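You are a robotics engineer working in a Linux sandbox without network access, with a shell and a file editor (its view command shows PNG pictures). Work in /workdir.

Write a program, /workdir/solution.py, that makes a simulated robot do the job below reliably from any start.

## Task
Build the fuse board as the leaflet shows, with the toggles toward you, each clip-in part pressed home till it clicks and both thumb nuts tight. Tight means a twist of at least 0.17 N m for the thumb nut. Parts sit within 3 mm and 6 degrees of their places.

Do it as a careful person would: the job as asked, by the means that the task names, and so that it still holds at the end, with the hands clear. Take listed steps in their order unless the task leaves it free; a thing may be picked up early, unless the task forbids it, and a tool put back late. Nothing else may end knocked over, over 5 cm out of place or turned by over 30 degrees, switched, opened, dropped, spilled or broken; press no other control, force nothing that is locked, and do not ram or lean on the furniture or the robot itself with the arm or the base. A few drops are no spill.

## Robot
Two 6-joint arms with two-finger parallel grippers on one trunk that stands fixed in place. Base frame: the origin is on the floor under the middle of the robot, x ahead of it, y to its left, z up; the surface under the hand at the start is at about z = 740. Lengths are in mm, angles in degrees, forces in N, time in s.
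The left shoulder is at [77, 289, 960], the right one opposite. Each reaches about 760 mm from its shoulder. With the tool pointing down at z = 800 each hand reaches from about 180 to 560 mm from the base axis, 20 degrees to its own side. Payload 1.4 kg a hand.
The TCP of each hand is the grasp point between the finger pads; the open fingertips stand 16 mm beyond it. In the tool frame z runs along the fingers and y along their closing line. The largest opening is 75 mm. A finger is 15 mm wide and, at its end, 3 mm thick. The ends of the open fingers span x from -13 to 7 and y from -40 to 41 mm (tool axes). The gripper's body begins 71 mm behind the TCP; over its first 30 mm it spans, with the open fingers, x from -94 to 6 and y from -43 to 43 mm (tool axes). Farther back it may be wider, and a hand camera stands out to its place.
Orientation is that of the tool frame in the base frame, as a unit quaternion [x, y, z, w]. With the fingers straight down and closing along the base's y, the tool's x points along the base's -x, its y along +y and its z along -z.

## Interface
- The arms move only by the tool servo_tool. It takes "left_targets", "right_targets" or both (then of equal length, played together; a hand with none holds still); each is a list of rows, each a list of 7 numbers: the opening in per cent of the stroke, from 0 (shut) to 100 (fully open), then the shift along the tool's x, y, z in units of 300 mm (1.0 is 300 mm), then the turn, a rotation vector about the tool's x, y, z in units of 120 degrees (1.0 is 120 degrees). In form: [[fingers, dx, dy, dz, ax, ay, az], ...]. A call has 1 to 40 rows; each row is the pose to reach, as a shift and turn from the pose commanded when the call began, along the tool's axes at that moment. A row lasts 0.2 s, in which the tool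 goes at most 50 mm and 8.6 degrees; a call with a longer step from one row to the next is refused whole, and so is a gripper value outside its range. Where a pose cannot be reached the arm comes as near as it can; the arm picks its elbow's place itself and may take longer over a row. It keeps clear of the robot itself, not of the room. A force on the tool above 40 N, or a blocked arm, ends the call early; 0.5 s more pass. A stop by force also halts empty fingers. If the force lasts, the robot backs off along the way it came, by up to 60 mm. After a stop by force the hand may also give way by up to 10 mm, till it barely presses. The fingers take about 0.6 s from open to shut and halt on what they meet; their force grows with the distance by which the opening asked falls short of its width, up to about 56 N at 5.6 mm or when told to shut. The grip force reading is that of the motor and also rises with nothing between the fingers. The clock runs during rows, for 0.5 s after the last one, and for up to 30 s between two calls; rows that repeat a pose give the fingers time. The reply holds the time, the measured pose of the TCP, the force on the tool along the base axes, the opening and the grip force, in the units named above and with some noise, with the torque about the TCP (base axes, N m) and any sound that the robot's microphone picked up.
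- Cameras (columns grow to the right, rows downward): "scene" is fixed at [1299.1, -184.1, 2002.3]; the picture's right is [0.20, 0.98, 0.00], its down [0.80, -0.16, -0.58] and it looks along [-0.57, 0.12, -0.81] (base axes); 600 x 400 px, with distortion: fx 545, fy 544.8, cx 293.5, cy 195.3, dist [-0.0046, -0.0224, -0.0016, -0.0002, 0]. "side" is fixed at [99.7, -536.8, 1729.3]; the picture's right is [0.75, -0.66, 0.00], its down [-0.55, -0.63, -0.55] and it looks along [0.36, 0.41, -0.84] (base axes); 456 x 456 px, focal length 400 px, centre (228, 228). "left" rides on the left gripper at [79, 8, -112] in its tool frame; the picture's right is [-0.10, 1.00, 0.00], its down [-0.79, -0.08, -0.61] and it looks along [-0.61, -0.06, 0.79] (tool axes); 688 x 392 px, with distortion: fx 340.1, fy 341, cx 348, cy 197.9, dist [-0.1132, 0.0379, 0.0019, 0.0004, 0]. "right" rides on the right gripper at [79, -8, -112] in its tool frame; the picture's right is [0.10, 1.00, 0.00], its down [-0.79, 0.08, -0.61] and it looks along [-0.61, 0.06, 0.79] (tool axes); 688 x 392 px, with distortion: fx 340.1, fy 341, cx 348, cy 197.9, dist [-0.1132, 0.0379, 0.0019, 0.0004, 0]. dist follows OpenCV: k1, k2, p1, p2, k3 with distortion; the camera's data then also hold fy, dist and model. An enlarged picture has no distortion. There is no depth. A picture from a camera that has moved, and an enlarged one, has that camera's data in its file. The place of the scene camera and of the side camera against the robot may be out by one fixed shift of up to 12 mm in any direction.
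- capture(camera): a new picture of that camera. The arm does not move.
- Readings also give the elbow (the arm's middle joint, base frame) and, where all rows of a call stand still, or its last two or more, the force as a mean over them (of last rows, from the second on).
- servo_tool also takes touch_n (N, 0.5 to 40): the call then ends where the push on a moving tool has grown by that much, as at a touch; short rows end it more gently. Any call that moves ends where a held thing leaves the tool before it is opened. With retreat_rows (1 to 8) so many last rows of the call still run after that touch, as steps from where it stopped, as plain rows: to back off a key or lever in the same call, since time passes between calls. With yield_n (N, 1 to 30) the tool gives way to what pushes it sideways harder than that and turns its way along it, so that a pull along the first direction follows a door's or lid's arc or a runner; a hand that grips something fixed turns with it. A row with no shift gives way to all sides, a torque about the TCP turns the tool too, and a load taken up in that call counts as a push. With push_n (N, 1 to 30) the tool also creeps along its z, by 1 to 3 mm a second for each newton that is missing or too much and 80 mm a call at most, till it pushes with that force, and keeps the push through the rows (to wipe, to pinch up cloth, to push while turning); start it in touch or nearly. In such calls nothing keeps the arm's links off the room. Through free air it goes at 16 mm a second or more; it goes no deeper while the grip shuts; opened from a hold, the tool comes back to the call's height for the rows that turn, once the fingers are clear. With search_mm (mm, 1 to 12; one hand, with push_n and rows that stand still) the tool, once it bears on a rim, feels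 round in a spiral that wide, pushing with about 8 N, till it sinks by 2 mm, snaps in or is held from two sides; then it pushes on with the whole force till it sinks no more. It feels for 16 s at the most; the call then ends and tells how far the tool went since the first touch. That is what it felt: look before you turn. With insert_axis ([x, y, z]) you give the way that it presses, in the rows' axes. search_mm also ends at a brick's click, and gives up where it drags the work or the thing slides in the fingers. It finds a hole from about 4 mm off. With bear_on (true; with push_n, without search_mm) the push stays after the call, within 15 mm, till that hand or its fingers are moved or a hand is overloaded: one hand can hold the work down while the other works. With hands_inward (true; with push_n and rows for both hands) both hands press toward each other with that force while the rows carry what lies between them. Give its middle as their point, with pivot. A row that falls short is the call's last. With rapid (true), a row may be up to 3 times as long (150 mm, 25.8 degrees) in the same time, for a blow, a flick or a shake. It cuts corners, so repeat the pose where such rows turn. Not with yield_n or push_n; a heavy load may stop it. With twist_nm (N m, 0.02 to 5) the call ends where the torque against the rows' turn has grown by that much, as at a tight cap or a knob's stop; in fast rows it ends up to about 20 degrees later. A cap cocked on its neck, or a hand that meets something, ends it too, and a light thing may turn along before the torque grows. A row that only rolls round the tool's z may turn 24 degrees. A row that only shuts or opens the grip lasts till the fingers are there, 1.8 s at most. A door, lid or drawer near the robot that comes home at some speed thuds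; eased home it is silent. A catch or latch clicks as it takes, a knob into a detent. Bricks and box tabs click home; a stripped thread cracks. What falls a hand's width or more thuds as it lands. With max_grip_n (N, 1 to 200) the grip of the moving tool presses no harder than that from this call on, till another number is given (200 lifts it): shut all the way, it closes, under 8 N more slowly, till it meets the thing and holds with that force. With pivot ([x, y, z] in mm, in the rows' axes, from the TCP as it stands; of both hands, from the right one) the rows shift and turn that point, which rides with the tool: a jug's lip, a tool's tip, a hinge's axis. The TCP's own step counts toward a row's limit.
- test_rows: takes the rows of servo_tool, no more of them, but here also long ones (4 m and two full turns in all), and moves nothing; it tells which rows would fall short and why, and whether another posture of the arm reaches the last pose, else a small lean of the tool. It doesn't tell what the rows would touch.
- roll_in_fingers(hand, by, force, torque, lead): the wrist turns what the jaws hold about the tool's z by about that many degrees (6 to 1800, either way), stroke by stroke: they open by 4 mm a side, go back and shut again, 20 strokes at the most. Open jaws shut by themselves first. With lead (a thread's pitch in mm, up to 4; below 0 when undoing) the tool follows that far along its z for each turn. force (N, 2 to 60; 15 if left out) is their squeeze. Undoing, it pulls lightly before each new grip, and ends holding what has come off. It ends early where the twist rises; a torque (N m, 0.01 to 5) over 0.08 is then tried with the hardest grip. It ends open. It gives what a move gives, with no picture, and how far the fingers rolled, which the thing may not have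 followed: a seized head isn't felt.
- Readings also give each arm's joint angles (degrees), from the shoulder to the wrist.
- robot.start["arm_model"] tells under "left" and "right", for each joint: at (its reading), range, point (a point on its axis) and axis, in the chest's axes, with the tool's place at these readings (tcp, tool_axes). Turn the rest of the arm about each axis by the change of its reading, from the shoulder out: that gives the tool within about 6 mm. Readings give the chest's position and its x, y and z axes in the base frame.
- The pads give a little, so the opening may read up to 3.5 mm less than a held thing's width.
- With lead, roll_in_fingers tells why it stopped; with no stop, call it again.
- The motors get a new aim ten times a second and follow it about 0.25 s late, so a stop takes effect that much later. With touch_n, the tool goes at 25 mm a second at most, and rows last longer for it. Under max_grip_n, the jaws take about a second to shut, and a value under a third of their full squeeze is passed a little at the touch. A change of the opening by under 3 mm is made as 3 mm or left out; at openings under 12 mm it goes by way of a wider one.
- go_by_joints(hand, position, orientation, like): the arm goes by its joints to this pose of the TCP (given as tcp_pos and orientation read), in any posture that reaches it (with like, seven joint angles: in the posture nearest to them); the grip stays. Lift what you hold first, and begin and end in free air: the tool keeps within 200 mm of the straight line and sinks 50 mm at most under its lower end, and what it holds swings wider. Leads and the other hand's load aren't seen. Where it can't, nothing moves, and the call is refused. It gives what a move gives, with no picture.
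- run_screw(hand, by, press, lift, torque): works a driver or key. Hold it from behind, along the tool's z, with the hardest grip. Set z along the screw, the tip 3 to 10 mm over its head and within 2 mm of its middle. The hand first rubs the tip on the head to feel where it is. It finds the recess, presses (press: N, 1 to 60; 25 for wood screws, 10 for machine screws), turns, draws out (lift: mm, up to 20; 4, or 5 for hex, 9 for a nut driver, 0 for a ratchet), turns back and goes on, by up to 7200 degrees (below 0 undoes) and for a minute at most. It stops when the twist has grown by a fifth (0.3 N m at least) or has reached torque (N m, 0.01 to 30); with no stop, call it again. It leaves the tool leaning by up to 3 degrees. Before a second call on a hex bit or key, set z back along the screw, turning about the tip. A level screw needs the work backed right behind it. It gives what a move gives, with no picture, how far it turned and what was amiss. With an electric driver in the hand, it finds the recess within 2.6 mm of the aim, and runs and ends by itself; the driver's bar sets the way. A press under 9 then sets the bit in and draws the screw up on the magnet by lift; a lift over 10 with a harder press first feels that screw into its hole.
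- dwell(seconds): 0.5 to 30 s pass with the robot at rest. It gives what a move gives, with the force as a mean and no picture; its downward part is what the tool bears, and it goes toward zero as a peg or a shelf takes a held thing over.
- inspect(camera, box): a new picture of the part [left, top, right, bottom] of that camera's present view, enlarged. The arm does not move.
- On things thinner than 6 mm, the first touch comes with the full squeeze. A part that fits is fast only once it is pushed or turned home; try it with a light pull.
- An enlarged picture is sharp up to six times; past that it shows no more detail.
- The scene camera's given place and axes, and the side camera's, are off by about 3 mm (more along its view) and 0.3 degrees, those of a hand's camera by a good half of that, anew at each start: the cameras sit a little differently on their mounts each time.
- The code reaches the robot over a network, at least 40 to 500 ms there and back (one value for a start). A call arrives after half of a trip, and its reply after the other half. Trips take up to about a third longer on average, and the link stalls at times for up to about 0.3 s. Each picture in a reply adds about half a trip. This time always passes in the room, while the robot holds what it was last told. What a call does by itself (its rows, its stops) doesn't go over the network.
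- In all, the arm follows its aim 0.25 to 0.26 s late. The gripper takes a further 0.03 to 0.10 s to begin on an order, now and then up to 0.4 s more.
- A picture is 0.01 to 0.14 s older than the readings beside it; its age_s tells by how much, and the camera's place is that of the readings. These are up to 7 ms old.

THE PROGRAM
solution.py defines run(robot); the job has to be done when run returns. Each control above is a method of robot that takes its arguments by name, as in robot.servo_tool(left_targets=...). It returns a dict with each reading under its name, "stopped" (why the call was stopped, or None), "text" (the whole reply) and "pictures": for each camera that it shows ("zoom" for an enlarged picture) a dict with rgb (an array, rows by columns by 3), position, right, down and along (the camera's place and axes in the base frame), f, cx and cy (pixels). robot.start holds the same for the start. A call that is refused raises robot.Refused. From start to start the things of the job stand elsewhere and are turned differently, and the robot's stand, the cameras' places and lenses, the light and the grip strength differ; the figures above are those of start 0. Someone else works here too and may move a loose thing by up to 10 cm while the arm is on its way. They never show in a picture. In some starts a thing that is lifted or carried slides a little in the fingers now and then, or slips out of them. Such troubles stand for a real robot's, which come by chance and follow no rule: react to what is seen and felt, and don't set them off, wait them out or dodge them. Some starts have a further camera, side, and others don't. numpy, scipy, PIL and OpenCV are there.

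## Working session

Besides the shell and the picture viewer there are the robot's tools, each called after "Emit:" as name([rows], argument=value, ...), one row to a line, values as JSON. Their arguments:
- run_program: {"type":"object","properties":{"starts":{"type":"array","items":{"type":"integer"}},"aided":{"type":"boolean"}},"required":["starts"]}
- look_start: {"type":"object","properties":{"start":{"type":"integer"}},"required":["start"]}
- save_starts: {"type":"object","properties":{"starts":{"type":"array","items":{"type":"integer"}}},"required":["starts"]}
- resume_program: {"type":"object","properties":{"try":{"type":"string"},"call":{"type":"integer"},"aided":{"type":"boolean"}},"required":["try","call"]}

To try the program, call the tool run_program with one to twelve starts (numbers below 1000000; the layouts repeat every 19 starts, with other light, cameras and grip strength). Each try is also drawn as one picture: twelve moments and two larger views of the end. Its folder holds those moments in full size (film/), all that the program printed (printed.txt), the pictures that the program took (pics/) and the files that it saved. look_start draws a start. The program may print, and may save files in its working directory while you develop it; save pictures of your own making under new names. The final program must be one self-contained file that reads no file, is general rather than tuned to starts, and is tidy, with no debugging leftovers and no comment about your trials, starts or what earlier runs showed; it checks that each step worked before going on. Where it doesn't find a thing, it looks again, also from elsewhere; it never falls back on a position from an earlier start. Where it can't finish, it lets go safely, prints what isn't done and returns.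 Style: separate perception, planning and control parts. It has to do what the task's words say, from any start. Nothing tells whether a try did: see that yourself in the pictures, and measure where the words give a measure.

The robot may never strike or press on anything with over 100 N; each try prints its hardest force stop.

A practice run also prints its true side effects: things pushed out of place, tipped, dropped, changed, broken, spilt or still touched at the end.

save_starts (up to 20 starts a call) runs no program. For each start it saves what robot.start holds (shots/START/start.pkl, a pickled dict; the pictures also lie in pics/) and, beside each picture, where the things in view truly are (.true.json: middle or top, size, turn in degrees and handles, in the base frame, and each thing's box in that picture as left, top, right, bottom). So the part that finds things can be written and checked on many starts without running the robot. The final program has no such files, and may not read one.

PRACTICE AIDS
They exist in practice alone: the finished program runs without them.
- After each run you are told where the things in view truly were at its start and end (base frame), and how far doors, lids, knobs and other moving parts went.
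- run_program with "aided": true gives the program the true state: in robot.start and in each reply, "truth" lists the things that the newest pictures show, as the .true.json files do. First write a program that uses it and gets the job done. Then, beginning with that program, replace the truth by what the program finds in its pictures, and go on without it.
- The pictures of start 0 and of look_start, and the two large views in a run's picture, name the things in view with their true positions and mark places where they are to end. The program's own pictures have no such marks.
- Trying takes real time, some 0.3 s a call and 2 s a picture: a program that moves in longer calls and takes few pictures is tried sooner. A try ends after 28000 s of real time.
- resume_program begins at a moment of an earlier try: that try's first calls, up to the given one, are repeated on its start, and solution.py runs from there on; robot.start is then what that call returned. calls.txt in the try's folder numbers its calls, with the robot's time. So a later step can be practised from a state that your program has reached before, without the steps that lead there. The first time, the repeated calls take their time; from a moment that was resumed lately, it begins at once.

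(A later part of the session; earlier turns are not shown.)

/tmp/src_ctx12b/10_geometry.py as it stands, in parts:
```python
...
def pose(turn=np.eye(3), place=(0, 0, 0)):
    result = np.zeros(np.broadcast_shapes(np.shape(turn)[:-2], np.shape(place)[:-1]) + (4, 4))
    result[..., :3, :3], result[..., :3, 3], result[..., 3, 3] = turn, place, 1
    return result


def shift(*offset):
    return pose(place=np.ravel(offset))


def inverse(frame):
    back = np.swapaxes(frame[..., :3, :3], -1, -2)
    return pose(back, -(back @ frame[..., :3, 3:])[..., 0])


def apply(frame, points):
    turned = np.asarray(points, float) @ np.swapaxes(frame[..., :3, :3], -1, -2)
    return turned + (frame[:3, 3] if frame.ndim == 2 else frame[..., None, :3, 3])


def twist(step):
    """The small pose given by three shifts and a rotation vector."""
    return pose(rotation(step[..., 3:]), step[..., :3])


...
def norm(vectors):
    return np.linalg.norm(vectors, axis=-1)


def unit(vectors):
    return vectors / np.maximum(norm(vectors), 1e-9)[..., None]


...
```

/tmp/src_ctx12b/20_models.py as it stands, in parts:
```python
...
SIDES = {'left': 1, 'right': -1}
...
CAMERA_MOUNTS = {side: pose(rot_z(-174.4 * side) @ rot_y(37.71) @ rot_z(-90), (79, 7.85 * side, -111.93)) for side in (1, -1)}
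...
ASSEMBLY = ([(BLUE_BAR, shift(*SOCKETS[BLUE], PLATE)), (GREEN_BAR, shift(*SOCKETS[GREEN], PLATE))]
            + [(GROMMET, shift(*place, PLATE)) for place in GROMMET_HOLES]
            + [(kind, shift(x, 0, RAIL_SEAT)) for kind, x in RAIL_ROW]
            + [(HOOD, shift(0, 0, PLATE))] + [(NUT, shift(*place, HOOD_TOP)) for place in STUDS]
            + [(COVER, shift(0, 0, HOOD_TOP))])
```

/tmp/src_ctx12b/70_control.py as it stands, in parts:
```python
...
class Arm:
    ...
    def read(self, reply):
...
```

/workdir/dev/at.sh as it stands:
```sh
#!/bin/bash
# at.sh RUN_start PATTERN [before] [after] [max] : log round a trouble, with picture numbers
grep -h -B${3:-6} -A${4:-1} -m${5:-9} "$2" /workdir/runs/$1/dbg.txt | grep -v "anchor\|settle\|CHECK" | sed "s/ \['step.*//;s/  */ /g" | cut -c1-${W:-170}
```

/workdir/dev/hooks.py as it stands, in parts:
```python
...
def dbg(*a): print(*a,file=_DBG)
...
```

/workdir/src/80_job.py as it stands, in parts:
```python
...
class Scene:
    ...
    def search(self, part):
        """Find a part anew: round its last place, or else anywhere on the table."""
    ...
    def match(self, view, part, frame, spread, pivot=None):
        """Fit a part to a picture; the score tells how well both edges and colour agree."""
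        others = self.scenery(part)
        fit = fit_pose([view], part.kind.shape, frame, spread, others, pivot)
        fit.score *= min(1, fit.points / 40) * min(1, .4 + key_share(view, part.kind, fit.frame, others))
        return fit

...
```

```bash
cd /workdir && sed -n 290,530p src/60_planning*; cat dev/full.py dev/tail.py dev/sum.sh
```

```text
    for still, moving in ((first, second), (second, first)):
        points = np.vstack([hand_points(inverse(still.tools) @ moving.tools @ shift(0, 0, -back), moving.widths + gap)
                            for back, gap in ((0, 0), (0, 2 * FINGER_GAP), (25, 2 * FINGER_GAP))])
        room = min(room, np.min(hand_shape(round(still.widths)).gaps(points, 20) - np.tile(HAND_ROOM, 3)))
    return room


def plan_handover(kind, taking, seating, obstacles):
    """Pass the part through the air to a grip of the other arm that can seat it."""
    def marks(grips):
        return apply(grips.tools, [(0, 0, 12), (-12, 0, -5), (-30, 0, -30), (-50, 0, -90), (84, 0, -118)]).swapaxes(0, 1)

    apart = np.array([norm(a[:, None] - b) for a, b in zip(marks(taking.grips), marks(seating.grips))])
    crowding = np.clip(1 - apart / np.array([28, 45, 90, 180, 110])[:, None, None], 0, 1)
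    totals = taking.grips.costs[:, None] + seating.grips.costs + 12 * np.sum(crowding ** 2, 0)
    totals += np.random.default_rng(0).uniform(0, .6, totals.shape)
    moves = []
    for pair in np.argsort(totals, axis=None)[:400]:
        given, taken = np.unravel_index(pair, totals.shape)
        holds = ((taking.arm, taking.grips[given]), (seating.arm, seating.grips[taken]))
        room = hands_room(holds[0][1], holds[1][1])
        if room < 7:
            continue
        frames = HANDOVER_POSES @ shift(-kind.shape.middle)
        postures = [arm.model.solve(frames @ grip.tools) for arm, grip in holds]
        costs = sum(posture_costs(arm, joints) + posture_costs(arm, arm.model.solve(frames @ grip.tools @ DRAWN_BACK))
                    + failure_costs(arm, frames @ grip.tools) + norm((joints - arm.home) / [90, 90, 90, 150, 90, 150]) ** 2 / 2
                    for (arm, grip), joints in zip(holds, postures))
        for best in np.argsort(costs)[:min(5, np.isfinite(costs).sum())]:
            links = [arm.model.body(joints[best], STROKE)[:-1] for (arm, _), joints in zip(holds, postures)]
            if all(clearances(arm, joints[best][None], [STROKE], obstacles + other, 25)[0] >= 25
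                   for (arm, _), joints, other in zip(holds, postures, links[::-1])):
                cost = holds[0][1].costs + holds[1][1].costs + costs[best] + 25 / room
                moves.append(Move(cost, 'hand over', taking.arm, holds[0][1], taking.frames[given], frames[best], holds[1][1]))
                break
        if len(moves) == 30:
            break
    return cheapest(moves)


def free_stations(kind, area, obstacles, *arms):
    """Poses in which a part can lie by itself in an area of the table, within the reach of each of some arms."""
    near, side = area[0, 0] + kind.shape.radius * .7 + 30, min(kind.shape.radius + 50, 140)
    spots = np.array([(x, y, TABLE) for x in np.arange(max(near, 240), 620, 35) for y in np.arange(area[1, 0] + side, area[1, 1] - side, 35)])
    for arm in arms:
        spots = spots[norm(spots[:, :2] - (60, 300 * arm.side)) < 580]
    room = gaps(spots + 5 * Z, obstacles, 120)
    chosen = []
    for spot in spots[np.argsort(-room)][:np.sum(room > kind.shape.radius * .6 + 12)]:
        if all(norm(spot - other) > 65 for other in chosen):
            chosen.append(spot)
    yaws = range(0, 360, 15) if len(kind.twins) < 3 else range(0, 360, 30)
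    stations = np.array([pose(rot_z(yaw), spot) @ rest for spot in chosen[:16] for yaw in yaws for rest in kind.rests]).reshape(-1, 4, 4)
    return stations[gaps(apply(stations, kind.skin), obstacles, 20).min(1, initial=20) > 15]


def plan_move(kind, takings, arms, seat, area, obstacles):
    """The cheapest next move toward a seat, or none."""
    takings = [taking for taking in takings if len(taking.frames)]
    moves = [plan_direct(kind, taking, seat, obstacles) for taking in takings]
    if takings and not any(move and move.cost < 6 for move in moves):
        seatings = [Options(arm, grips_of(kind), seat @ kind.twins, seating_costs(arm, kind, grips_of(kind), seat, obstacles)) for arm in arms]
        for taking, seating in itertools.product(takings, (seating for seating in seatings if len(seating.frames))):
            stations = free_stations(kind, area, obstacles, taking.arm, seating.arm)
            moves.append(plan_station(kind, taking, seating, stations, obstacles))
            if taking.arm is not seating.arm and kind.shape.radius > 35:
                moves.append(plan_handover(kind, taking, seating, obstacles))
    return cheapest(moves)


def plan_righting(kind, takings, area, obstacles):
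    """Lay a part that is not upright on its side, where a grip is to be had that can stand it up."""
    grips, moves = grips_of(kind), []
    for taking in (taking for taking in takings if taking.frames[0, 2, 2] < .9):
        stations = free_stations(kind, area, obstacles, taking.arm)
        upright = stations[:, 2, 2] > .9
        if upright.any():
            some = np.random.default_rng(0).choice(stations[upright], 60)
            onward = Options(taking.arm, grips, some, holding_costs(taking.arm, grips, some, obstacles))
            moves.append(plan_station(kind, taking, onward, stations[~upright], obstacles))
    return cheapest(moves)


def plan_aside(kind, takings, area, obstacles, keep_free=()):
    """Set a part down where there is room, lying as it does if that can be done. One that is held too low may drop a little."""
    moves = []
    for taking in (taking for taking in takings if len(taking.frames)):
        stations = free_stations(kind, area, [*obstacles, *keep_free], taking.arm)
        choices = [stations[(stations[:, 2, :3] @ taking.frames[0, 2, :3]) > .9], stations]
        choices += [shift(height * Z) @ stations for height in (5, 12) if taking.arm.held]
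        moves.append(next(filter(None, (plan_station(kind, taking, None, choice, obstacles) for choice in choices)), None))
    return cheapest(moves)


def finger_rests(kind, frame, turns, daring):
    """Tool poses in which the shut fingers lie on a part, where they touch it, and how their height changes with their place."""
    corners = apply(frame, kind.hull.corners)
    low, high = corners.min(0)[:2], corners.max(0)[:2]
    relief = Relief([(kind.hull, frame)], np.c_[low, high], max(.5, kind.shape.radius / 100))
    places = np.random.default_rng(0).uniform(low - 15, high + 15, (700, 2))
    finger = finger_solids(1, 0)[0].skin(2.5) - FINGERTIP * Z
    finger = finger[finger[:, 1] > 2.9]
    nudges = np.array([(0, 0), (1, 0), (0, 1), (-1, 0), (0, -1)]) * (3.5 + kind.shape.radius / 40)
    found = []
    for turn in turns:
        points = np.vstack([finger, finger * [1, -1, 1]]) @ turn.T
        heights = relief.at(places[:, None] + nudges[:, None, None] + points[:, :2]) - points[:, 2]
        tips, height = np.c_[places, heights[0].max(1)], heights.max(2)
        even = np.abs(height[1:3] + height[3:] - 2 * height[0]).max(0) < 1.5 + 3 * daring
        good = even & (height[0] + points[:, 2].min() > TABLE + 3)
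        slopes = (height[1:3] - height[3:]).T / 2 / nudges.max()
        found.append([values[good] for values in (pose(turn, tips - FINGERTIP * turn[:, 2]), tips + points[heights[0].argmax(1)], slopes)])
    return map(np.concatenate, zip(*found))


def dragging_costs(kind, frame, touches, slopes, way, daring):
    """What speaks against pulling a part some way at each touch: that the fingers slip, or that it tips."""
    force = TABLE_FRICTION * way - Z
    slant = angle_between(np.c_[slopes, -np.ones(len(slopes))], force)
    corners = apply(frame, kind.hull.corners)
    edges = ConvexHull(corners[corners[:, 2] < np.sort(corners[:, 2])[3] + 2, :2], qhull_options='QJ').equations
    aims = touches + (touches[:, 2:] - TABLE) * force
    footing = -np.max(aims[:, :2] @ edges[:, :2].T + edges[:, 2], 1)
    return np.where((slant < 36 + 10 * daring) & (footing > 3 - 4 * daring), (slant / 14) ** 2 - np.minimum(footing, 10) / 2, np.inf)


def plan_drag(kind, frame, arm, obstacles, daring):
    """Slide a part nearer to an arm's shoulder under its shut fingers, which lie on its top or reach over an edge.
    A daring plan takes a greater risk that they slip off."""
    middle = apply(frame, kind.shape.middle)
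    outward = (middle - (60, 300 * arm.side, 0)) * (1, 1, 0)
    turns = pointing_down(heading(outward), np.arange(0, 66, 5))[:, None] @ rot_z([-110, -90, -60, 0, 60, 90, 110])
    tools, touches, slopes = finger_rests(kind, frame, turns.reshape(-1, 3, 3), daring)
    costs = posture_costs(arm, arm.model.solve(tools)) + posture_costs(arm, arm.model.solve(shift(20 * Z) @ tools)) / 2
    costs += failure_costs(arm, tools) + 2 * (1 + tools[:, 2, 2]) + 3 * (norm(touches - middle) / kind.shape.radius) ** 2

    def fitting(chosen, slide):
        postures = arm.model.solve(shift(slide + 5 * Z) @ tools[chosen])
        able = np.isfinite(posture_costs(arm, postures))
        able[able] = clearances(arm, postures[able], [0], obstacles + [(kind.hull, shift(slide) @ frame)], 4) > 1.5
        return chosen[able]

    starts = np.argsort(costs)[:np.isfinite(costs).sum()]
    starts = fitting(starts[::len(starts) // 900 + 1], 0 * Z)
    slides = (np.arange(30, 151, 30)[:, None, None] * (rot_z(np.arange(-90, 91, 10)) @ -unit(outward))).reshape(-1, 3)
    gains = norm(outward) - np.maximum(norm(outward + slides), 520) - .05 * norm(slides)
    skin, best = apply(frame, kind.skin), None
    needed = min(gaps(skin, obstacles, 14).min() - 1, 12)
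    for slide, gain in zip(slides[gains > 8], gains[gains > 8]):
        totals = costs[starts] + dragging_costs(kind, frame, touches[starts], slopes[starts], unit(slide), daring) + 40 - 3 * np.log(gain)
        order, steps = np.argsort(totals)[:min(40, np.sum(totals < (best.cost if best else 43 + 12 * daring)))], np.linspace(0, slide, 7)[1:]
        if len(order) and gaps(skin + steps[:, None], obstacles, 14).min() > needed:
            for index in functools.reduce(fitting, steps[1::2], starts[order])[:1]:
                best = Move(totals[starts == index][0], 'drag', arm, Grips(inverse(frame) @ tools[index], 0, 0), frame, shift(slide) @ frame)
    return best


def way_to(part):
    """The strip of table between a part and the nearer shoulder, as an obstacle."""
    inward = (60, 300 * np.sign(part.middle[1])) - part.middle[:2]
    half = part.kind.shape.radius + 30
    return Shape([box(WOOD, (-half, half + 150), max(half, 110), (0, 100))]), pose(rot_z(heading(inward)), (*part.middle[:2], TABLE))


# ======================================================================================
# Planning: the way into a seat. The arms are less exact than the seats are wide, so a part
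# goes in tilted and a little short, is pushed against its guides, and only then is levelled.
# A way is a list of poses relative to the seat, each with a force, in the board's axes.
# ======================================================================================

def way_in(corner, tilt, short, height=0, run=14):
    """The way on which one corner leads; the part meets its guides at some height over the seat."""
    tilted = shift(height * Z) @ shift(corner) @ pose(rotation(tilt)) @ shift(-np.array(corner))
    short = np.r_[short, 0]
    push = -4 * unit(short)
    way = [(shift(short + run * Z) @ tilted, 0 * Z), (shift(short) @ tilted, -Z), (tilted, push - 3 * Z), (shift(height * Z), .6 * push - 3 * Z)]
    return way + [(np.eye(4), -4 * Z)] * (height > 0)


def way_onto_rail(side, tilt, first):
    """One foot leads; the part comes down beside its neighbour and keeps against it."""
    (above, _), (landed, down), (tilted, push), (level, _) = way_in((0, 17.8 * side, 2.4), (-side * tilt, 0, 0), (0, 3 * side), run=17)
    if first:
        return [(shift(2 * X) @ above, 0 * Z), (shift(2 * X) @ landed, down), (shift(X) @ tilted, push), (level, -3 * (X + Z))]
    return [(shift(5 * X) @ above, 0 * Z), (above, -1.5 * X), (landed, down - 2 * X), (tilted, push - 2 * X), (level, -3 * (X + Z))]


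def ways_in(kind, seat, share):
    """The ways to choose from, with a share of the full tilt."""
    corners = list(itertools.product((-1, 1), (-1, 1)))
    if kind in (BLUE_BAR, GREEN_BAR):
        return [way_in((40 * x, 7 * y, 0), share * np.array([-10 * y, 2 * x, 0]), (-2.5 * x, -2.5 * y)) for x, y in corners]
    if kind is GROMMET:
        return [way_in(10 * way, share * 14 * np.cross(Z, way), -4 * way[:2]) for way in rot_z(np.arange(0, 360, 45)) @ X]
    if kind is HOOD:
        return [way_in((90.5 * x, -23 * x, 47.5), share * np.array([3.5 * x, x, 0]), (2.5 * x, -2.5 * x), 15.5, 20) for x in (-1, 1)]
    if kind is COVER:
        return [way_in((90.5 * x, 23.5 * y, 0), share * np.array([-5 * y, 1.3 * x, 0]), (2.5 * x, 2.5 * y), 12, 22) for x, y in corners]
    return [way_onto_rail(side, 6 * share, seat[0, 3] < RAIL_ROW[0][1] + 1) for side in (-1, 1)]


def plan_entry(arm, ways, place, tool, obstacles):
    """The way that suits an arm best; the tool's final pose is given relative to the seat's place."""
    costs = []
    for way in ways:
        postures = arm.model.solve(np.array([place @ step @ tool for step, _ in way]))
        cost = posture_costs(arm, postures).max()
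        costs.append(cost + np.sum((1 - clearances(arm, postures, [arm.width], obstacles, 6) / 6) ** 2) if np.isfinite(cost) else cost)
    return ways[np.argmin(costs)] if np.isfinite(costs).any() else None


def plan_stroke(arm, frame, hold, obstacles):
    """A nut's poses, five degrees apart, along the longest clockwise turn that an arm gives it with ease."""
    frames = frame @ pose(rot_z(-np.arange(0, 720, 5)))
    postures = arm.model.solve(frames @ hold)
    costs = posture_costs(arm, postures)
    clear = np.isfinite(costs)
    clear[clear] = clearances(arm, postures[clear], [NUT_WIDTH - 3, NUT_OPENING], obstacles, 3) > 0
    clear &= np.abs(np.diff(postures, axis=0, prepend=postures[:1])).max(1) < 20
    for leeway in (.6, 1.2, 2.5):
        able = clear & (costs < costs.min(initial=9, where=clear) + leeway)
        longest = max((list(run) for good, run in itertools.groupby(range(len(frames)), lambda index: able[index]) if good), key=len, default=[])
        if len(longest) > 12 - leeway:
            return frames[longest[:42]]
    raise Trouble('the thumb nut cannot be turned with this grip')


def plan_turning(arm, seat, obstacles):
    """The grip with which an arm best screws down a nut that sits on its stud."""
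    grips, moves = grips_of(NUT), []
    costs = seating_costs(arm, NUT, grips, seat, obstacles).min(0)
    for index in np.argsort(costs)[:min(25, np.isfinite(costs).sum())]:
        with contextlib.suppress(Trouble):
            stroke = plan_stroke(arm, seat, grips.tools[index], obstacles)
            cost = costs[index] + 30 / len(stroke) + failure_costs(arm, seat @ grips.tools[index])
            moves.append(Move(cost, 'screw down', arm, grips[index], seat, seat))
    return cheapest(moves)
_whole=run
def run(robot): _whole(Counting(robot))
_run=run
def run(robot):
    try: _run(robot)
    except Exception: dbg('FAILED',traceback.format_exc()[-500:])
    import resource;dbg('END rss',resource.getrusage(0).ru_maxrss//1024,'cpu %.0f'%time.process_time())
#!/bin/bash
# sum.sh RUN : per start, only the troubles with the move before each
for d in /workdir/runs/$1_*; do echo "== $(basename $d) $(grep -h '^END' $d/dbg.txt) side=$(ls $d/pics | grep -c side)"; python3 - $d/dbg.txt ${2:-14} <<'P'
import sys,re
out=[];move=ck=None;L=open(sys.argv[1]).read().split('\n')
for i,l in enumerate(L):
    if l.startswith('CHECK'): ck=l.split()[1]
    if l.startswith('MOVE'): move=re.sub(r' grip.*goal',' ->',l)[5:].rsplit(' ',1)[0];move=re.sub(r' +',' ',move)
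    if l.startswith('TROUBLE'):
        t=l[8:].split(" ['");out.append('  ck%s %s | %s @%s'%(ck,move,t[0][:90],'>'.join(re.findall(r"\w+",t[-1])[1:4])))
    if l.startswith('FAILED'): out.append('  FAILED ck%s '%ck+[x for x in L[i:] if x and not x.startswith('END')][-1][-150:])
n=int(sys.argv[2]);print('\n'.join(out if len(out)<=n else out[:n-3]+['  ... %d more'%(len(out)-n)]+out[-3:]))
P
done
```

```bash
cd /workdir && cat runs/0{57,60,61}_*/dbg.txt | grep -o "heard: [^|]*" | sed 's/ *$//' | sort | uniq -c | sort -rn | head -20; echo; for d in runs/0{52,57,60,61}_*; do s=$(grep -o "heard: [^|]*" $d/dbg.txt | grep -o snap | wc -l); p=$(grep -o "heard: [^|]*" $d/dbg.txt | grep -o pop | wc -l); echo -n "$(basename $d):$s-$p "; done; echo; grep -n "heard" runs/061_start218/dbg.txt | tail -8 | cut -c1-200; head -c 600 runs/061_start218/calls.txt; grep -c heard runs/061_start218/calls.txt
```

```text
    372 heard: snap
      3 heard: snap, snap
      2 heard: thud
      2 heard: pop
      1 heard: snap, pop, pop
      1 heard: pop, pop

052_start104:4-0 052_start128:16-0 052_start148:1-0 052_start168:1-0 052_start39:16-0 052_start59:16-0 052_start79:16-0 052_start99:16-0 057_start190:16-0 057_start191:18-2 057_start192:16-0 057_start193:15-0 057_start194:15-0 057_start196:16-0 057_start197:16-0 057_start198:16-0 060_start104:15-0 060_start148:16-0 060_start195:16-0 060_start201:16-0 060_start202:16-0 060_start203:16-0 060_start207:16-0 060_start208:16-0 061_start200:16-0 061_start204:16-0 061_start206:16-0 061_start210:9-0 061_start214:16-0 061_start216:17-1 061_start218:17-2 061_start222:17-1 
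573:      said[817] heard: snap
604:      said[846] heard: snap
657:      said[893] heard: snap
688:      said[925] heard: snap
724:      said[962] heard: snap
954:      said[1217] heard: pop, pop
956:      said[1218] heard: snap, snap | stopped (right hand): the arm was blocked (hand on something outside); the commanded pose is now the measured one
1344:      said[1781] heard: snap
1 1.0 s go_by_joints
2 2.0 s go_by_joints
3 4.9 s servo_tool
4 7.9 s servo_tool
5 8.2 s capture
6 15.4 s servo_tool
7 15.7 s capture
8 21.1 s servo_tool
9 22.8 s servo_tool
10 23.2 s capture
11 27.8 s servo_tool
12 28.1 s capture
13 32.4 s servo_tool
14 32.8 s capture
15 38.5 s servo_tool
16 38.8 s capture
17 42.0 s servo_tool
18 44.8 s servo_tool
19 47.8 s servo_tool
20 50.2 s servo_tool
21 50.5 s capture
22 55.1 s servo_tool
23 55.4 s capture
24 60.8 s servo_tool
25 61.0 s capture
26 65.5 s servo_tool
27 65.8 s capture
28 70.8 s servo_tool
29 71.0 s capture
30 75.4 s servo_tool
31 75.8 s cap0
```

```bash
cd /workdir && for r in 061_start216 061_start222 057_start191; do echo == $r; W=170 dev/at.sh $r "heard.*pop" 5 7 1; done
```

```text
== 061_start216
 at [ 1.7 -3.3 18.2 5.7 -0.8 -0.1] [2.3, -3.4, 1.6] 
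 at [ 0.3 -6.2 4. 5. -0.1 -0.3] [0.4, -5.2, 5.4] 
 at [ 1. 1.1 1.3 5.8 0.3 -0.2] [-9.6, -3.1, 5.2] 
 at [-1.3 -1.7 0.3 -0.4 0.3 0.2] [-6.3, -3.4, 3.6] 
 said[926] heard: pop
 said[927] heard: snap
TROUBLE the end stop did not click
MOVE end stop right seat 7.5 at [533. -46.] grip [15.7 0.4 17.8] [-0.8 -0. -0.6] [ 0.6 0. -0.8] 48.1 goal [533.6 -45.8 758.6] 6s
 register [ 1.9 -1. -1. 0.2 -0. -0. ] v225
 match right 0.45 n398 [-1.5 0.3 1.6 0.7 2.5 0.2] v226
== 061_start222
 refit [-0. -0. 0. -0. 0.1 0. ] TRUE-est [-0.3 -0.3 -0.4] tilt 6 yaw -90.0
 measured [ 3.3 2.5 19.7 -6. 0.1 0. ]
 at [-2.4 5.5 24.9 -5.5 0.7 -0.6] [-5.0, -4.3, -1.5] 
 at [-4.3 7.9 3.7 -5.2 0.9 -0.3] [1.3, -1.8, 4.5] 
 at [-2. -3.9 2.3 -6.8 0.1 0.2] [9.4, 1.1, 2.1] 
 said[757] heard: pop
 at [-3.7 -0.7 1.1 -0.5 0.8 -0.7] [6.0, 0.6, 2.0] 
 said[762] heard: snap, snap
 grip right (57.3,) 57.2 0.0
STEP 13 yellow breaker
== 057_start191
 refit [ 0.1 0.1 -0.5 0.2 -0. 0. ] None
 measured [-2.3 -2.7 38.3 5.3 -1.2 -0.2]
 at [-1.5 -5.5 20.2 4.6 -1.6 -0. ] [-1.4, -1.6, 7.4] 
 at [ 4.2 0.5 17.9 5.1 -2. -0.6] [-9.6, -1.4, 4.4] 
 at [ 5.9 0.5 5.3 0.1 -2.2 -0.5] [-8.5, -2.9, 0.9] 
 said[1406] heard: snap, pop, pop
 at [ 1.2 -0.1 1. -0.1 -0.5 -0.2] [0.5, 1.0, 9.0] 
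 said[1408] heard: snap, snap
 grip right (66.4,) 66.4 0.1
END rss 417 cpu 355
```

```bash
cd /workdir && sed -n '/^class Outline/,$p' src/30_vision*; cat dev/sub.py
```

```text
class Outline:
    """Points on the edges of a placed shape that a view shows, and the contrast expected there."""

    def __init__(self, view, shape, frame, others=(), count=400, backdrop=WOOD):
        eye = apply(inverse(frame), view.frame[:3, 3])
        tails, heads = shape.corners[shape.ends[:, 0]], shape.corners[shape.ends[:, 1]]
        facing = np.einsum('nkc,nc->nk', shape.sides, eye - tails) > 0
        sharp = np.sum(shape.sides[:, 0] * shape.sides[:, 1], 1) < .88
        spans = view.project(apply(frame, heads)) - view.project(apply(frame, tails))
        lengths = np.minimum(norm(spans), 900) * ((facing.any(1) & sharp) | (facing[:, 0] != facing[:, 1]))
        total = np.cumsum(lengths)
        marks = np.arange(.5, total[-1], max(2, total[-1] / count / 2))
        edge = np.searchsorted(total, marks)
        share = 1 - (total[edge] - marks) / lengths[edge]
        points = tails[edge] + share[:, None] * (heads - tails)[edge]
        pixels = view.project(apply(frame, points))
        normals = unit(spans[edge]) @ [[0, 1], [-1, 0]]
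        things = [(shape, frame), *others, *view.blockers]
        seen = view.trace(things, np.vstack([pixels, pixels - 1.2 * normals, pixels + 1.2 * normals]))
        distance, paint, face, owner = (np.split(values, 3) for values in seen)
        depth = norm(points - eye)
        paints = [np.where(owner[k] < 0, backdrop, paint[k]) for k in (1, 2)]
        step = np.abs(np.minimum(distance[1], 1e4) - np.minimum(distance[2], 1e4)) > 4 + 12 * depth / view.f
        crease = (np.sum(face[1] * face[2], 1) < .88) | step
        hidden = distance[0] < depth - .3
        for k in (1, 2):
            hidden |= (owner[k] > 0) & (distance[k] < depth - 6)
        keep = ~hidden & view.covers(pixels) & ((paints[0] != paints[1]) | crease)
        self.view, self.edge, self.share = view, edge[keep], share[keep]
        self.points, self.pixels, self.normals = points[keep], pixels[keep], normals[keep]
        self.contrast = opponent(PALETTE[paints[1][keep]] - PALETTE[paints[0][keep]])
        self.weights = np.where(norm(self.contrast) > 0, 1, np.where(paints[0][keep] == DARK, .15, .5))

    def motion(self, frame, pivot):
        """How far each point moves across its edge, in pixels, per unit of a twist in the pivot's frame."""
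        local = apply(inverse(self.view.frame) @ frame, self.points)
        across = np.c_[self.normals, -np.sum(self.normals * local[:, :2], 1) / local[:, 2]] * self.view.f / local[:, 2:]
        across = across @ (inverse(self.view.frame) @ pivot)[:3, :3]
        return np.c_[across, np.radians(np.cross(apply(inverse(pivot) @ frame, self.points), across))]

    def responses(self, reach, blur):
        """How well the picture shows each edge at offsets from -reach to reach steps of one blur."""
        offsets = np.arange(-reach, reach + 1) * blur
        pixels = self.pixels[:, None] + offsets[:, None] * self.normals[:, None]
        gx, gy = (self.view.lookup(image, pixels) for image in self.view.gradients(blur))
        nx, ny = self.normals[:, 0, None, None], self.normals[:, 1, None, None]
        across, along = gx * nx + gy * ny, norm(gy * nx - gx * ny)
        size = norm(across)
        agreement = np.einsum('nkc,nc->nk', across, unit(self.contrast)) / (size + 1e-6)
        agreement[norm(self.contrast) == 0] = 1
        return size * np.clip(1 - (along / (size + 1e-6)) ** 2, 0, 1) * np.clip(.5 + agreement, 0, 1)

    def candidates(self, reach, blur):
        """Offsets in pixels and strengths of the picture's edges near each point."""
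        response = self.responses(reach + 1, blur)
        before, here, after = response[:, :-2], response[:, 1:-1], response[:, 2:]
        peak = (here > before) & (here >= after)
        fraction = np.where(peak, (before - after) / np.minimum(2 * (before + after - 2 * here), -1e-9), 0)
        return (np.arange(-reach, reach + 1) + fraction) * blur, peak * here ** 2 / (here ** 2 + EDGE_CONTRAST ** 2)


@dataclass
class Fit:
    """A fitted pose, the share of its edges that the picture shows, and how firmly they hold it."""
    frame: np.ndarray
    score: float
    information: np.ndarray
    points: int


def search_step(outlines, motion, spread, blur):
    """The twist, within a spread, that best lays some outlines on their pictures' edges."""
    reach = 14
    response = np.vstack([outline.responses(reach, blur) for outline in outlines]) ** 2
    response *= np.concatenate([outline.weights for outline in outlines])[:, None] / (response + (1.5 * EDGE_CONTRAST) ** 2)
    random = np.random.default_rng(0)
    steps = random.normal(size=(3000, 6)) * spread
    for shrink in .35 * .7 ** np.arange(5):
        columns = np.clip(np.round(steps @ motion.T / blur).astype(int) + reach, 0, 2 * reach)
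        best = steps[np.argsort(-response[np.arange(len(motion)), columns].sum(1))[:30]]
        steps = np.vstack([best, np.repeat(best, 25, 0) + random.normal(size=(750, 6)) * spread * shrink])
    return best[0]


def fit_pose(views, shape, frame, spread, others=(), pivot=None, count=400, backdrop=WOOD):
    """Lay a shape on some pictures. The spread is the doubt about each shift and turn in the pivot's axes."""
    pivot = shift(apply(frame, shape.middle)) if pivot is None else pivot
    spread, step = np.array(spread, float), np.zeros(6)

    def traced():
        placed = pivot @ twist(step) @ inverse(pivot) @ frame
        outlines = [Outline(view, shape, placed, others, count, backdrop) for view in views]
        return outlines, np.vstack([np.zeros((0, 6))] + [outline.motion(placed, pivot @ shift(step[:3])) for outline in outlines])

    for doubt in (spread, .3 * spread, .1 * spread):
        outlines, motion = traced()
        pixels = np.sqrt(np.mean((motion * doubt) ** 2) * 6) if len(motion) > 12 else 0
        if pixels < 2.5:
            break
        step += search_step(outlines, motion, doubt, int(np.clip(pixels / 4.5 + 1, 2, 8)))
    for blur, reach in ((2, 4), (1, 5), (1, 3)):
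        if len(motion) <= 12:
            return Fit(frame, 0, np.zeros((6, 6)), 0)
        offsets, strengths = map(np.vstack, zip(*(outline.candidates(reach, blur) for outline in outlines)))
        trust = np.concatenate([outline.weights for outline in outlines])
        change = np.zeros(6)
        for width in np.geomspace(reach * blur / 2.5, blur * .8, 8):
            misses = offsets - (motion @ change)[:, None]
            votes = strengths * np.exp(-.5 * (misses / width) ** 2)
            support = votes.sum(1)
            weights = trust * support / (support + .15) * .3 / width ** 2
            information = (motion.T * weights) @ motion
            pull = motion.T @ (weights * (votes * misses).sum(1) / (support + 1e-9)) - (step + change) / spread ** 2
            change += np.linalg.solve(information + np.diag(spread ** -2), pull)
        step += change
        score, points = np.average(support, weights=trust), len(motion)
        if reach > 3:
            outlines, motion = traced()
    return Fit(pivot @ twist(step) @ inverse(pivot) @ frame, score, information, points)


def doubt_matrix(spread, stretch):
    """The covariance of a twist with a spread along each axis and a further one along some shift."""
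    stretch = np.r_[stretch, 0, 0, 0]
    return np.diag(np.square(spread)) + np.outer(stretch, stretch)


def weigh_fits(shape, frame, pivot, doubt, sightings, depth_spread):
    """The likeliest pose from an expected one and some views' fits, which tell little along their lines of sight."""
    information, pull = np.linalg.inv(doubt), np.zeros(6)
    for view, fit in sightings:
        sight = unit(apply(frame, shape.middle) - view.frame[:3, 3]) @ pivot[:3, :3]
        noise = doubt_matrix(np.repeat((.3, .7), 3) * (1 if view.camera in SIDES else 2), depth_spread * sight)
        weight = np.linalg.inv(noise + 4 * np.linalg.inv(fit.information + 1e-4 * np.eye(6)))
        information, pull = information + weight, pull + weight @ untwist(inverse(pivot) @ fit.frame @ inverse(frame) @ pivot)
    return pivot @ twist(np.linalg.solve(information, pull)) @ inverse(pivot) @ frame
def sub(f,a,b):
    f=f if '/' in f else __import__('glob').glob('/workdir/src/%s*'%f)[0]
    s=open(f).read();assert s.count(a)==1,(f,a,s.count(a));open(f,'w').write(s.replace(a,b))
def between(f,a,b,new):
    f=f if '/' in f else __import__('glob').glob('/workdir/src/%s*'%f)[0]
    s=open(f).read();assert s.count(a)==1,(f,a,s.count(a));i=s.index(a);j=s.index(b,i+1) if b else len(s);open(f,'w').write(s[:i]+new+s[j:])
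```

```bash
cd /workdir && awk '/STEP 14/,/STEP 15/' runs/061_start218/dbg.txt | grep -E "MOVE|refit|match|TROUBLE|measured| at " | cut -c1-150 | head -60
```

```text
MOVE end stop right seat 7.9 at [ 682. -208.] grip [12.8  0.  26.1] [-0.7  0.  -0.7] [-0.7  0.   0.7] 48.0 goal [533.6 -45.3 758.8] 5s
      match right 0.67 n211 [ 1.4  1.2  0.1 -0.1 -0.3  0.1] v210
      match right 0.46 n274 [-1.3  1.8 -1.3  0.  -0.2  0.9] v211
      match right 0.61 n435 [-0.  -0.1 -0.   0.1  0.6 -0.1] v212
    refit [-0.1 -0.1 -0.   0.   0.6 -0.1] TRUE-est [ 0.5  0.7 -1.1] tilt 90 yaw -170.0
      match right 0.60 n434 [ 0.1 -0.1 -0.2  0.1  0.2  0.1] v214
      match scene 0.64 n251 [ 0.7 -0.6 -1.4  0.2 -0.6 -0.9] v215
      match side 0.00 n0 [ 0. -0.  0.  0.  0.  0.] v216
    refit [ 0.7 -0.2 -1.2  0.1  0.  -0.1] TRUE-est [1.2 0.5 0.3] tilt 6 yaw -90.0
    measured [ 5.5 -2.7 98.   6.2  0.1 -0.3]
    at [ 5.9 -3.  17.1  5.8 -0.   0.2] [-0.3, 0.4, 1.1] [ 10.  58.  80.  27.  47. 104.]
      match right 0.12 n439 [ 1.3 -0.1  2.  -0.4 -9.7  1.1] v218
      match right 0.15 n458 [  0.9  -0.4  -1.5   0.5 -23.    1.8] v219
TROUBLE the end stop does not sit in the fingers as it should ['step', 'attempt', 'carry_out', 'clip_in', 'enter', 'line_up', 'look_at_held', 'refit_h
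MOVE end stop right seat 8.9 at [528. -51.] grip [12.6  0.2 23.9] [-0.7  0.  -0.7] [-0.7  0.   0.7] 48.0 goal [533.6 -45.3 758.8] 4s
      match right 0.43 n435 [-0.6  0.   0.9  0.3 -0.   0.2] v221
      match scene 0.64 n259 [ 0.3 -0.5  0.1  0.2 -0.8 -0.8] v222
      match side 0.00 n0 [ 0.  0. -0. -0.  0. -0.] v223
    refit [ 0.1 -0.  -0.   0.2 -0.1  0. ] TRUE-est [ 1.8  0.5 -0.3] tilt 6 yaw -90.0
    measured [ 6.5 -1.5 99.6  5.8 -0.2  0.2]
    at [ 4.2 -3.4 19.7  6.  -0.1  0.3] [0.5, -0.6, 2.3] [ 11.  58.  81.  26.  47. 104.]
      match right 0.20 n433 [ 0.3  0.   1.6 -0.  -5.4  0.4] v225
      match right 0.20 n433 [ 0.2  0.   1.7 -0.  -5.4  0.4] v226
TROUBLE the end stop does not sit in the fingers as it should ['step', 'attempt', 'carry_out', 'clip_in', 'enter', 'line_up', 'look_at_held', 'refit_h
MOVE end stop right set down 2.9 at [527. -49.] grip [12.7  0.3 23.9] [-0.7  0.  -0.7] [-0.7  0.   0.7] 48.0 goal [ 320.2 -294.9  752. ] 2s
    at [ 249.9 -213.1    1.3    0.1    0.4  150.2] [-2.6, -0.5, 2.3] [ 22.  57.  92.  70. 115. -29.]
    at [ 249.6 -212.8   -9.3   -0.     0.5  150.3] [-3.0, -2.1, 1.5] [ 22.  59.  92.  69. 115. -29.]
      match right 0.52 n205 [ 1.5  1.9 -0.5  0.4 -0.2  7.5] v227
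MOVE end stop right seat 5.1 at [ 322. -293.] grip [14.2  0.  20.4] [-0.7  0.  -0.7] [ 0.7  0.  -0.7] 48.0 goal [533.6 -45.3 758.8] 1s
      match right 0.69 n231 [-0.7  1.3  0.7 -0.1  0.1 -0.7] v228
    at [ 246.2 -213.8   20.9   -0.5    0.2  -23.4] [0.4, 0.3, -2.9] [-21.  13. 142.  24.  45. -87.]
      match right 0.73 n343 [-0.9 -0.2  0.2  0.1  3.4 -0.3] v229
    refit [-0.6 -0.2 -0.3  0.1  1.7 -0.2] TRUE-est [ 2.2 -0.7 -0.1] tilt 0 yaw 67.0
    measured [ 246.3 -214.2   21.1   -0.6   -1.5  -23.2]
      match right 0.69 n348 [-0.4  0.   0.1  0.4  2.8  0.1] v231
      match scene 0.64 n231 [-0.   0.3 -0.3 -0.2 -1.8 -0.5] v232
      match side 0.00 n0 [ 0.  0.  0.  0. -0.  0.] v233
    refit [ 0.1  0.  -0.1  0.1 -0.5 -0.1] TRUE-est [1.1 0.2 0.2] tilt 6 yaw 91.0
    measured [ 6.  -3.6 95.1  6.3  0.6  0.3]
    at [ 6.7 -4.5 17.   5.5 -0.4 -0.1] [-0.4, -0.7, 1.5] [ 17.  52.  79.  28.  48. -66.]
      match right 0.73 n344 [-0.6 -0.1  0.7 -0.2  2.8 -0.1] v235
    refit [-0.2 -0.1  0.  -0.1  1.4 -0. ] TRUE-est [ 1.8 -0.1  0.8] tilt 5 yaw 90.0
    measured [ 6.3 -5.7 16.5  5.4 -2.   0. ]
      match right 0.74 n344 [-0.9 -0.   0.6 -0.1  4.9 -0.1] v237
    refit [-0.4 -0.1 -0.1 -0.1  2.  -0. ] TRUE-est [ 1.3 -0.8  0.8] tilt 6 yaw 90.0
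    measured [ 4.8 -3.  19.6  6.  -2.4  0.1]
    at [-0.7 -4.2 19.9  5.6  0.2  0.1] [0.6, -1.1, 2.0] 
    at [-1.1 -3.4  3.5  5.7  0.3  0. ] [-1.2, -2.4, 5.4] 
    at [ 1.2  2.   1.7  6.2  0.  -0.1] [-10.5, -0.2, 2.9] 
    at [-2.1 -1.2  0.2 -0.4  0.2  0.1] [-6.2, -3.7, 3.5] 
TROUBLE the end stop did not click ['step', 'attempt', 'carry_out', 'clip_in']
MOVE end stop right seat 8.1 at [535. -46.] grip [13.9 -0.3 18.8] [-0.8  0.  -0.6] [ 0.6 -0.  -0.8] 48.2 goal [533.6 -45.3 758.8] 5s
      match right 0.68 n360 [-0.4  0.2  0.3  0.9  1.6  0.4] v239
      match scene 0.65 n232 [-0.4  0.3 -0.4 -0.3 -4.5 -0.5] v240
      match side 0.00 n0 [-0.  0. -0. -0.  0.  0.] v241
    refit [ 0.2  0.2 -0.2  0.4 -1.5  0.1] TRUE-est [1.7 0.4 0.9] tilt 8 yaw 91.0
    measured [  4.8  -2.2 100.4   6.4   1.8  -0.1]
    at [ 5.  -4.3 17.9  5.7 -0.1  0.1] [-0.5, -0.9, 2.4] [ 17.  52.  80.  26.  45. -66.]
      match right 0.75 n356 [-0.7 -0.1  0.9 -0.4  4.  -0.1] v243
    refit [-0.4 -0.1  0.  -0.2  2.7  0. ] TRUE-est [ 1.  -0.6  0.1] tilt 6 yaw 91.0
```

```bash
cd /workdir && cat dev/build.sh; cat > dev/ratchet.py <<'E'
import re,glob,collections
exec(''.join(open(f).read() for f in sorted(glob.glob('src/*'))))
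KN={k.name:k for k,_ in ASSEMBLY}
def vec(s): return np.array(s.split(),float)
res=collections.defaultdict(list)
for d in sorted(glob.glob('runs/06[01]_*')):
    L=open(d+'/dbg.txt').read().split('\n');nm=0;hold=None
    for l in L:
        m=re.match(r'MOVE (.*) (left|right) (seat|set down|hand over) .*grip \[(.*?)\] \[(.*?)\] \[(.*?)\]',l)
        if m:
            kind=KN[m[1]];side=SIDES[m[2]];z,x=unit(vec(m[5])),vec(m[6]);y=unit(np.cross(z,x));hold=pose(np.c_[np.cross(y,z),y,z],vec(m[4]));nm=0
        if l.startswith('      match'): nm=nm+1 if ('scene' in l or 'side' in l) else nm
        if l.startswith('    refit') and hold is not None:
            t=vec(re.search(r'\[(.*?)\]',l)[1])
            if nm==0:
                c=apply(inverse(hold),kind.hull.corners);c2=apply(twist(t),c);eye=CAMERA_MOUNTS[side][:3,3]
                across=norm(np.cross(c2-c,unit(c-eye)))
                res[kind.name.split()[-1]].append((across.max(),abs(t[4]),norm(c2-c).max()))
            nm=0
for k,v in res.items():
    v=np.array(v);big=v[:,1]>1.2
    print(k,len(v),'across pct',np.percentile(v[:,0],[25,50,75,90]).round(2),'big pitch n',big.sum(),'their across',np.sort(v[big,0]).round(1)[::max(1,big.sum()//14)])
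E
python3 dev/ratchet.py
```

```text
#!/bin/bash
# build.sh [extra files]: solution.py = src/*.py + extras
cd /workdir; cat src/*.py "$@" > solution.py; python3 -m py_compile solution.py && wc -l solution.py
grommet 176 across pct [0.05 0.14 0.48 1.21] big pitch n 0 their across []
bar 161 across pct [0.36 0.76 1.28 2.01] big pitch n 25 their across [0.7 0.9 1.  1.1 1.1 1.1 1.1 1.3 1.4 1.5 1.5 1.6 1.6 1.9 2.  2.  2.1 2.2
 2.2 2.3 2.3 2.8 2.9 3.5 4.3]
stop 202 across pct [0.22 0.53 1.15 1.9 ] big pitch n 68 their across [0.3 0.5 0.5 0.6 0.7 0.8 0.8 0.9 1.1 1.2 1.2 1.4 1.6 1.8 2.2 2.9 4.3]
breaker 393 across pct [0.13 0.28 0.58 1.05] big pitch n 2 their across [2.1 5.2]
switch 148 across pct [0.13 0.26 0.73 1.43] big pitch n 0 their across []
nut 145 across pct [0.07 0.14 0.46 0.88] big pitch n 5 their across [0.5 0.6 0.6 1.  1.1]
```

```bash
cd /workdir && cat > dev/ratchet.py <<'E'
import re,glob,collections
exec(''.join(open(f).read() for f in sorted(glob.glob('src/*.py'))))
KN={k.name:k for k,_ in ASSEMBLY}
def vec(s): return np.array(s.split(),float)
res=collections.defaultdict(list)
for d in sorted(glob.glob('runs/06[01]_*')):
    L=open(d+'/dbg.txt').read().split('\n');hold=None;far=0;last=None
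    for l in L:
        m=re.match(r'MOVE (.*) (left|right) (seat|set down|hand over) .*grip \[(.*?)\] \[(.*?)\] \[(.*?)\]',l)
        if m:
            kind=KN[m[1]];side=SIDES[m[2]];z,x=unit(vec(m[5])),vec(m[6]);y=unit(np.cross(z,x));hold=pose(np.c_[np.cross(y,z),y,z],vec(m[4]));far=0;last=None;P=inverse(hold)
        if l.startswith('      match'):
            if 'scene' in l or 'side' in l: far=1
            else: own=vec(re.search(r'\[(.*?)\]',l)[1])
        if l.startswith('    refit') and hold is not None:
            t=vec(re.search(r'\[(.*?)\]',l)[1]);eye=CAMERA_MOUNTS[side][:3,3]
            F=shift(0,0,8)@twist(own)@shift(0,0,-8)@P;N=twist(t)@P
            def ac(A,B):
                a,b=apply(A,kind.hull.corners),apply(B,kind.hull.corners);r=norm(np.cross(a-b,unit(a-eye)));return r.max(),np.sqrt(np.mean(r**2))
            if not far and last is not None:
                res[kind.name.split()[-1]].append((*ac(F,last),*ac(N,P),t[4]))
                if kind.name=='end stop' and d[-3:] in('218','216'): print(d[-3:],np.round(res['stop'][-1],2))
            last=F;P=N;far=0
for k,v in res.items():
    v=np.array(v);big=abs(v[:,4])>1.2
    print(k,len(v),'fit-last max',np.percentile(v[:,0],[25,50,75,90]).round(2),'rms',np.percentile(v[:,1],[25,50,75,90]).round(2),'big',big.sum(),np.sort(v[big,1]).round(1)[::max(1,big.sum()//14)])
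E
python3 dev/ratchet.py
```

```text
216 [ 0.19  0.14  0.16  0.13 -0.  ]
216 [ 1.96  0.8   0.6   0.34 -0.4 ]
216 [0.36 0.29 0.11 0.07 0.1 ]
216 [1.69 0.99 0.6  0.41 2.3 ]
216 [0.55 0.36 0.5  0.34 1.6 ]
216 [0.6  0.35 0.48 0.32 2.5 ]
216 [0.8  0.48 0.62 0.4  2.3 ]
216 [0.59 0.32 0.49 0.31 2.1 ]
216 [0.2  0.14 0.07 0.05 0.2 ]
216 [1.11 0.75 1.1  0.7  3.4 ]
216 [ 1.06  0.84  0.83  0.65 -1.4 ]
216 [0.11 0.09 0.1  0.08 0.  ]
218 [ 0.17  0.12  0.05  0.03 -0.  ]
218 [ 0.27  0.14  0.14  0.13 -0.  ]
218 [2.55 1.62 2.1  1.33 3.8 ]
218 [ 1.29  0.85  0.62  0.42 -0.2 ]
218 [ 1.8   0.95  1.68  0.69 -1.8 ]
218 [0.23 0.11 0.42 0.29 1.4 ]
218 [0.66 0.44 0.44 0.28 2.  ]
218 [0.4  0.17 0.69 0.46 2.7 ]
218 [0.15 0.11 0.35 0.22 1.7 ]
218 [0.77 0.51 0.91 0.58 3.  ]
218 [ 0.14  0.09  0.04  0.02 -0.1 ]
218 [4.42 3.23 2.38 1.75 4.1 ]
218 [0.19 0.15 0.85 0.64 1.5 ]
218 [0.59 0.4  0.27 0.19 0.4 ]
218 [0.18 0.13 0.25 0.22 0.1 ]
grommet 113 fit-last max [0.08 0.12 0.16 0.23] rms [0.05 0.09 0.12 0.16] big 0 []
bar 123 fit-last max [0.37 0.81 1.61 2.41] rms [0.23 0.49 1.02 1.65] big 21 [0.2 0.2 0.5 0.7 0.7 0.8 0.8 0.9 0.9 1.  1.  1.  1.1 1.1 1.4 1.5 2.1 2.1
 2.1 2.7 2.9]
stop 119 fit-last max [0.17 0.3  0.63 1.83] rms [0.11 0.19 0.41 1.04] big 26 [0.1 0.1 0.1 0.2 0.2 0.3 0.3 0.4 0.4 0.4 0.4 0.5 0.5 0.8 0.8 1.  1.  1.3
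 1.4 1.5 1.6 2.4 3.2 4.5 4.5 4.6]
breaker 253 fit-last max [0.1  0.17 0.27 0.4 ] rms [0.07 0.11 0.16 0.24] big 2 [1.4 3.1]
switch 101 fit-last max [0.11 0.15 0.24 0.89] rms [0.07 0.1  0.15 0.6 ] big 0 []
nut 82 fit-last max [0.08 0.13 0.19 0.34] rms [0.05 0.09 0.13 0.21] big 0 []
```

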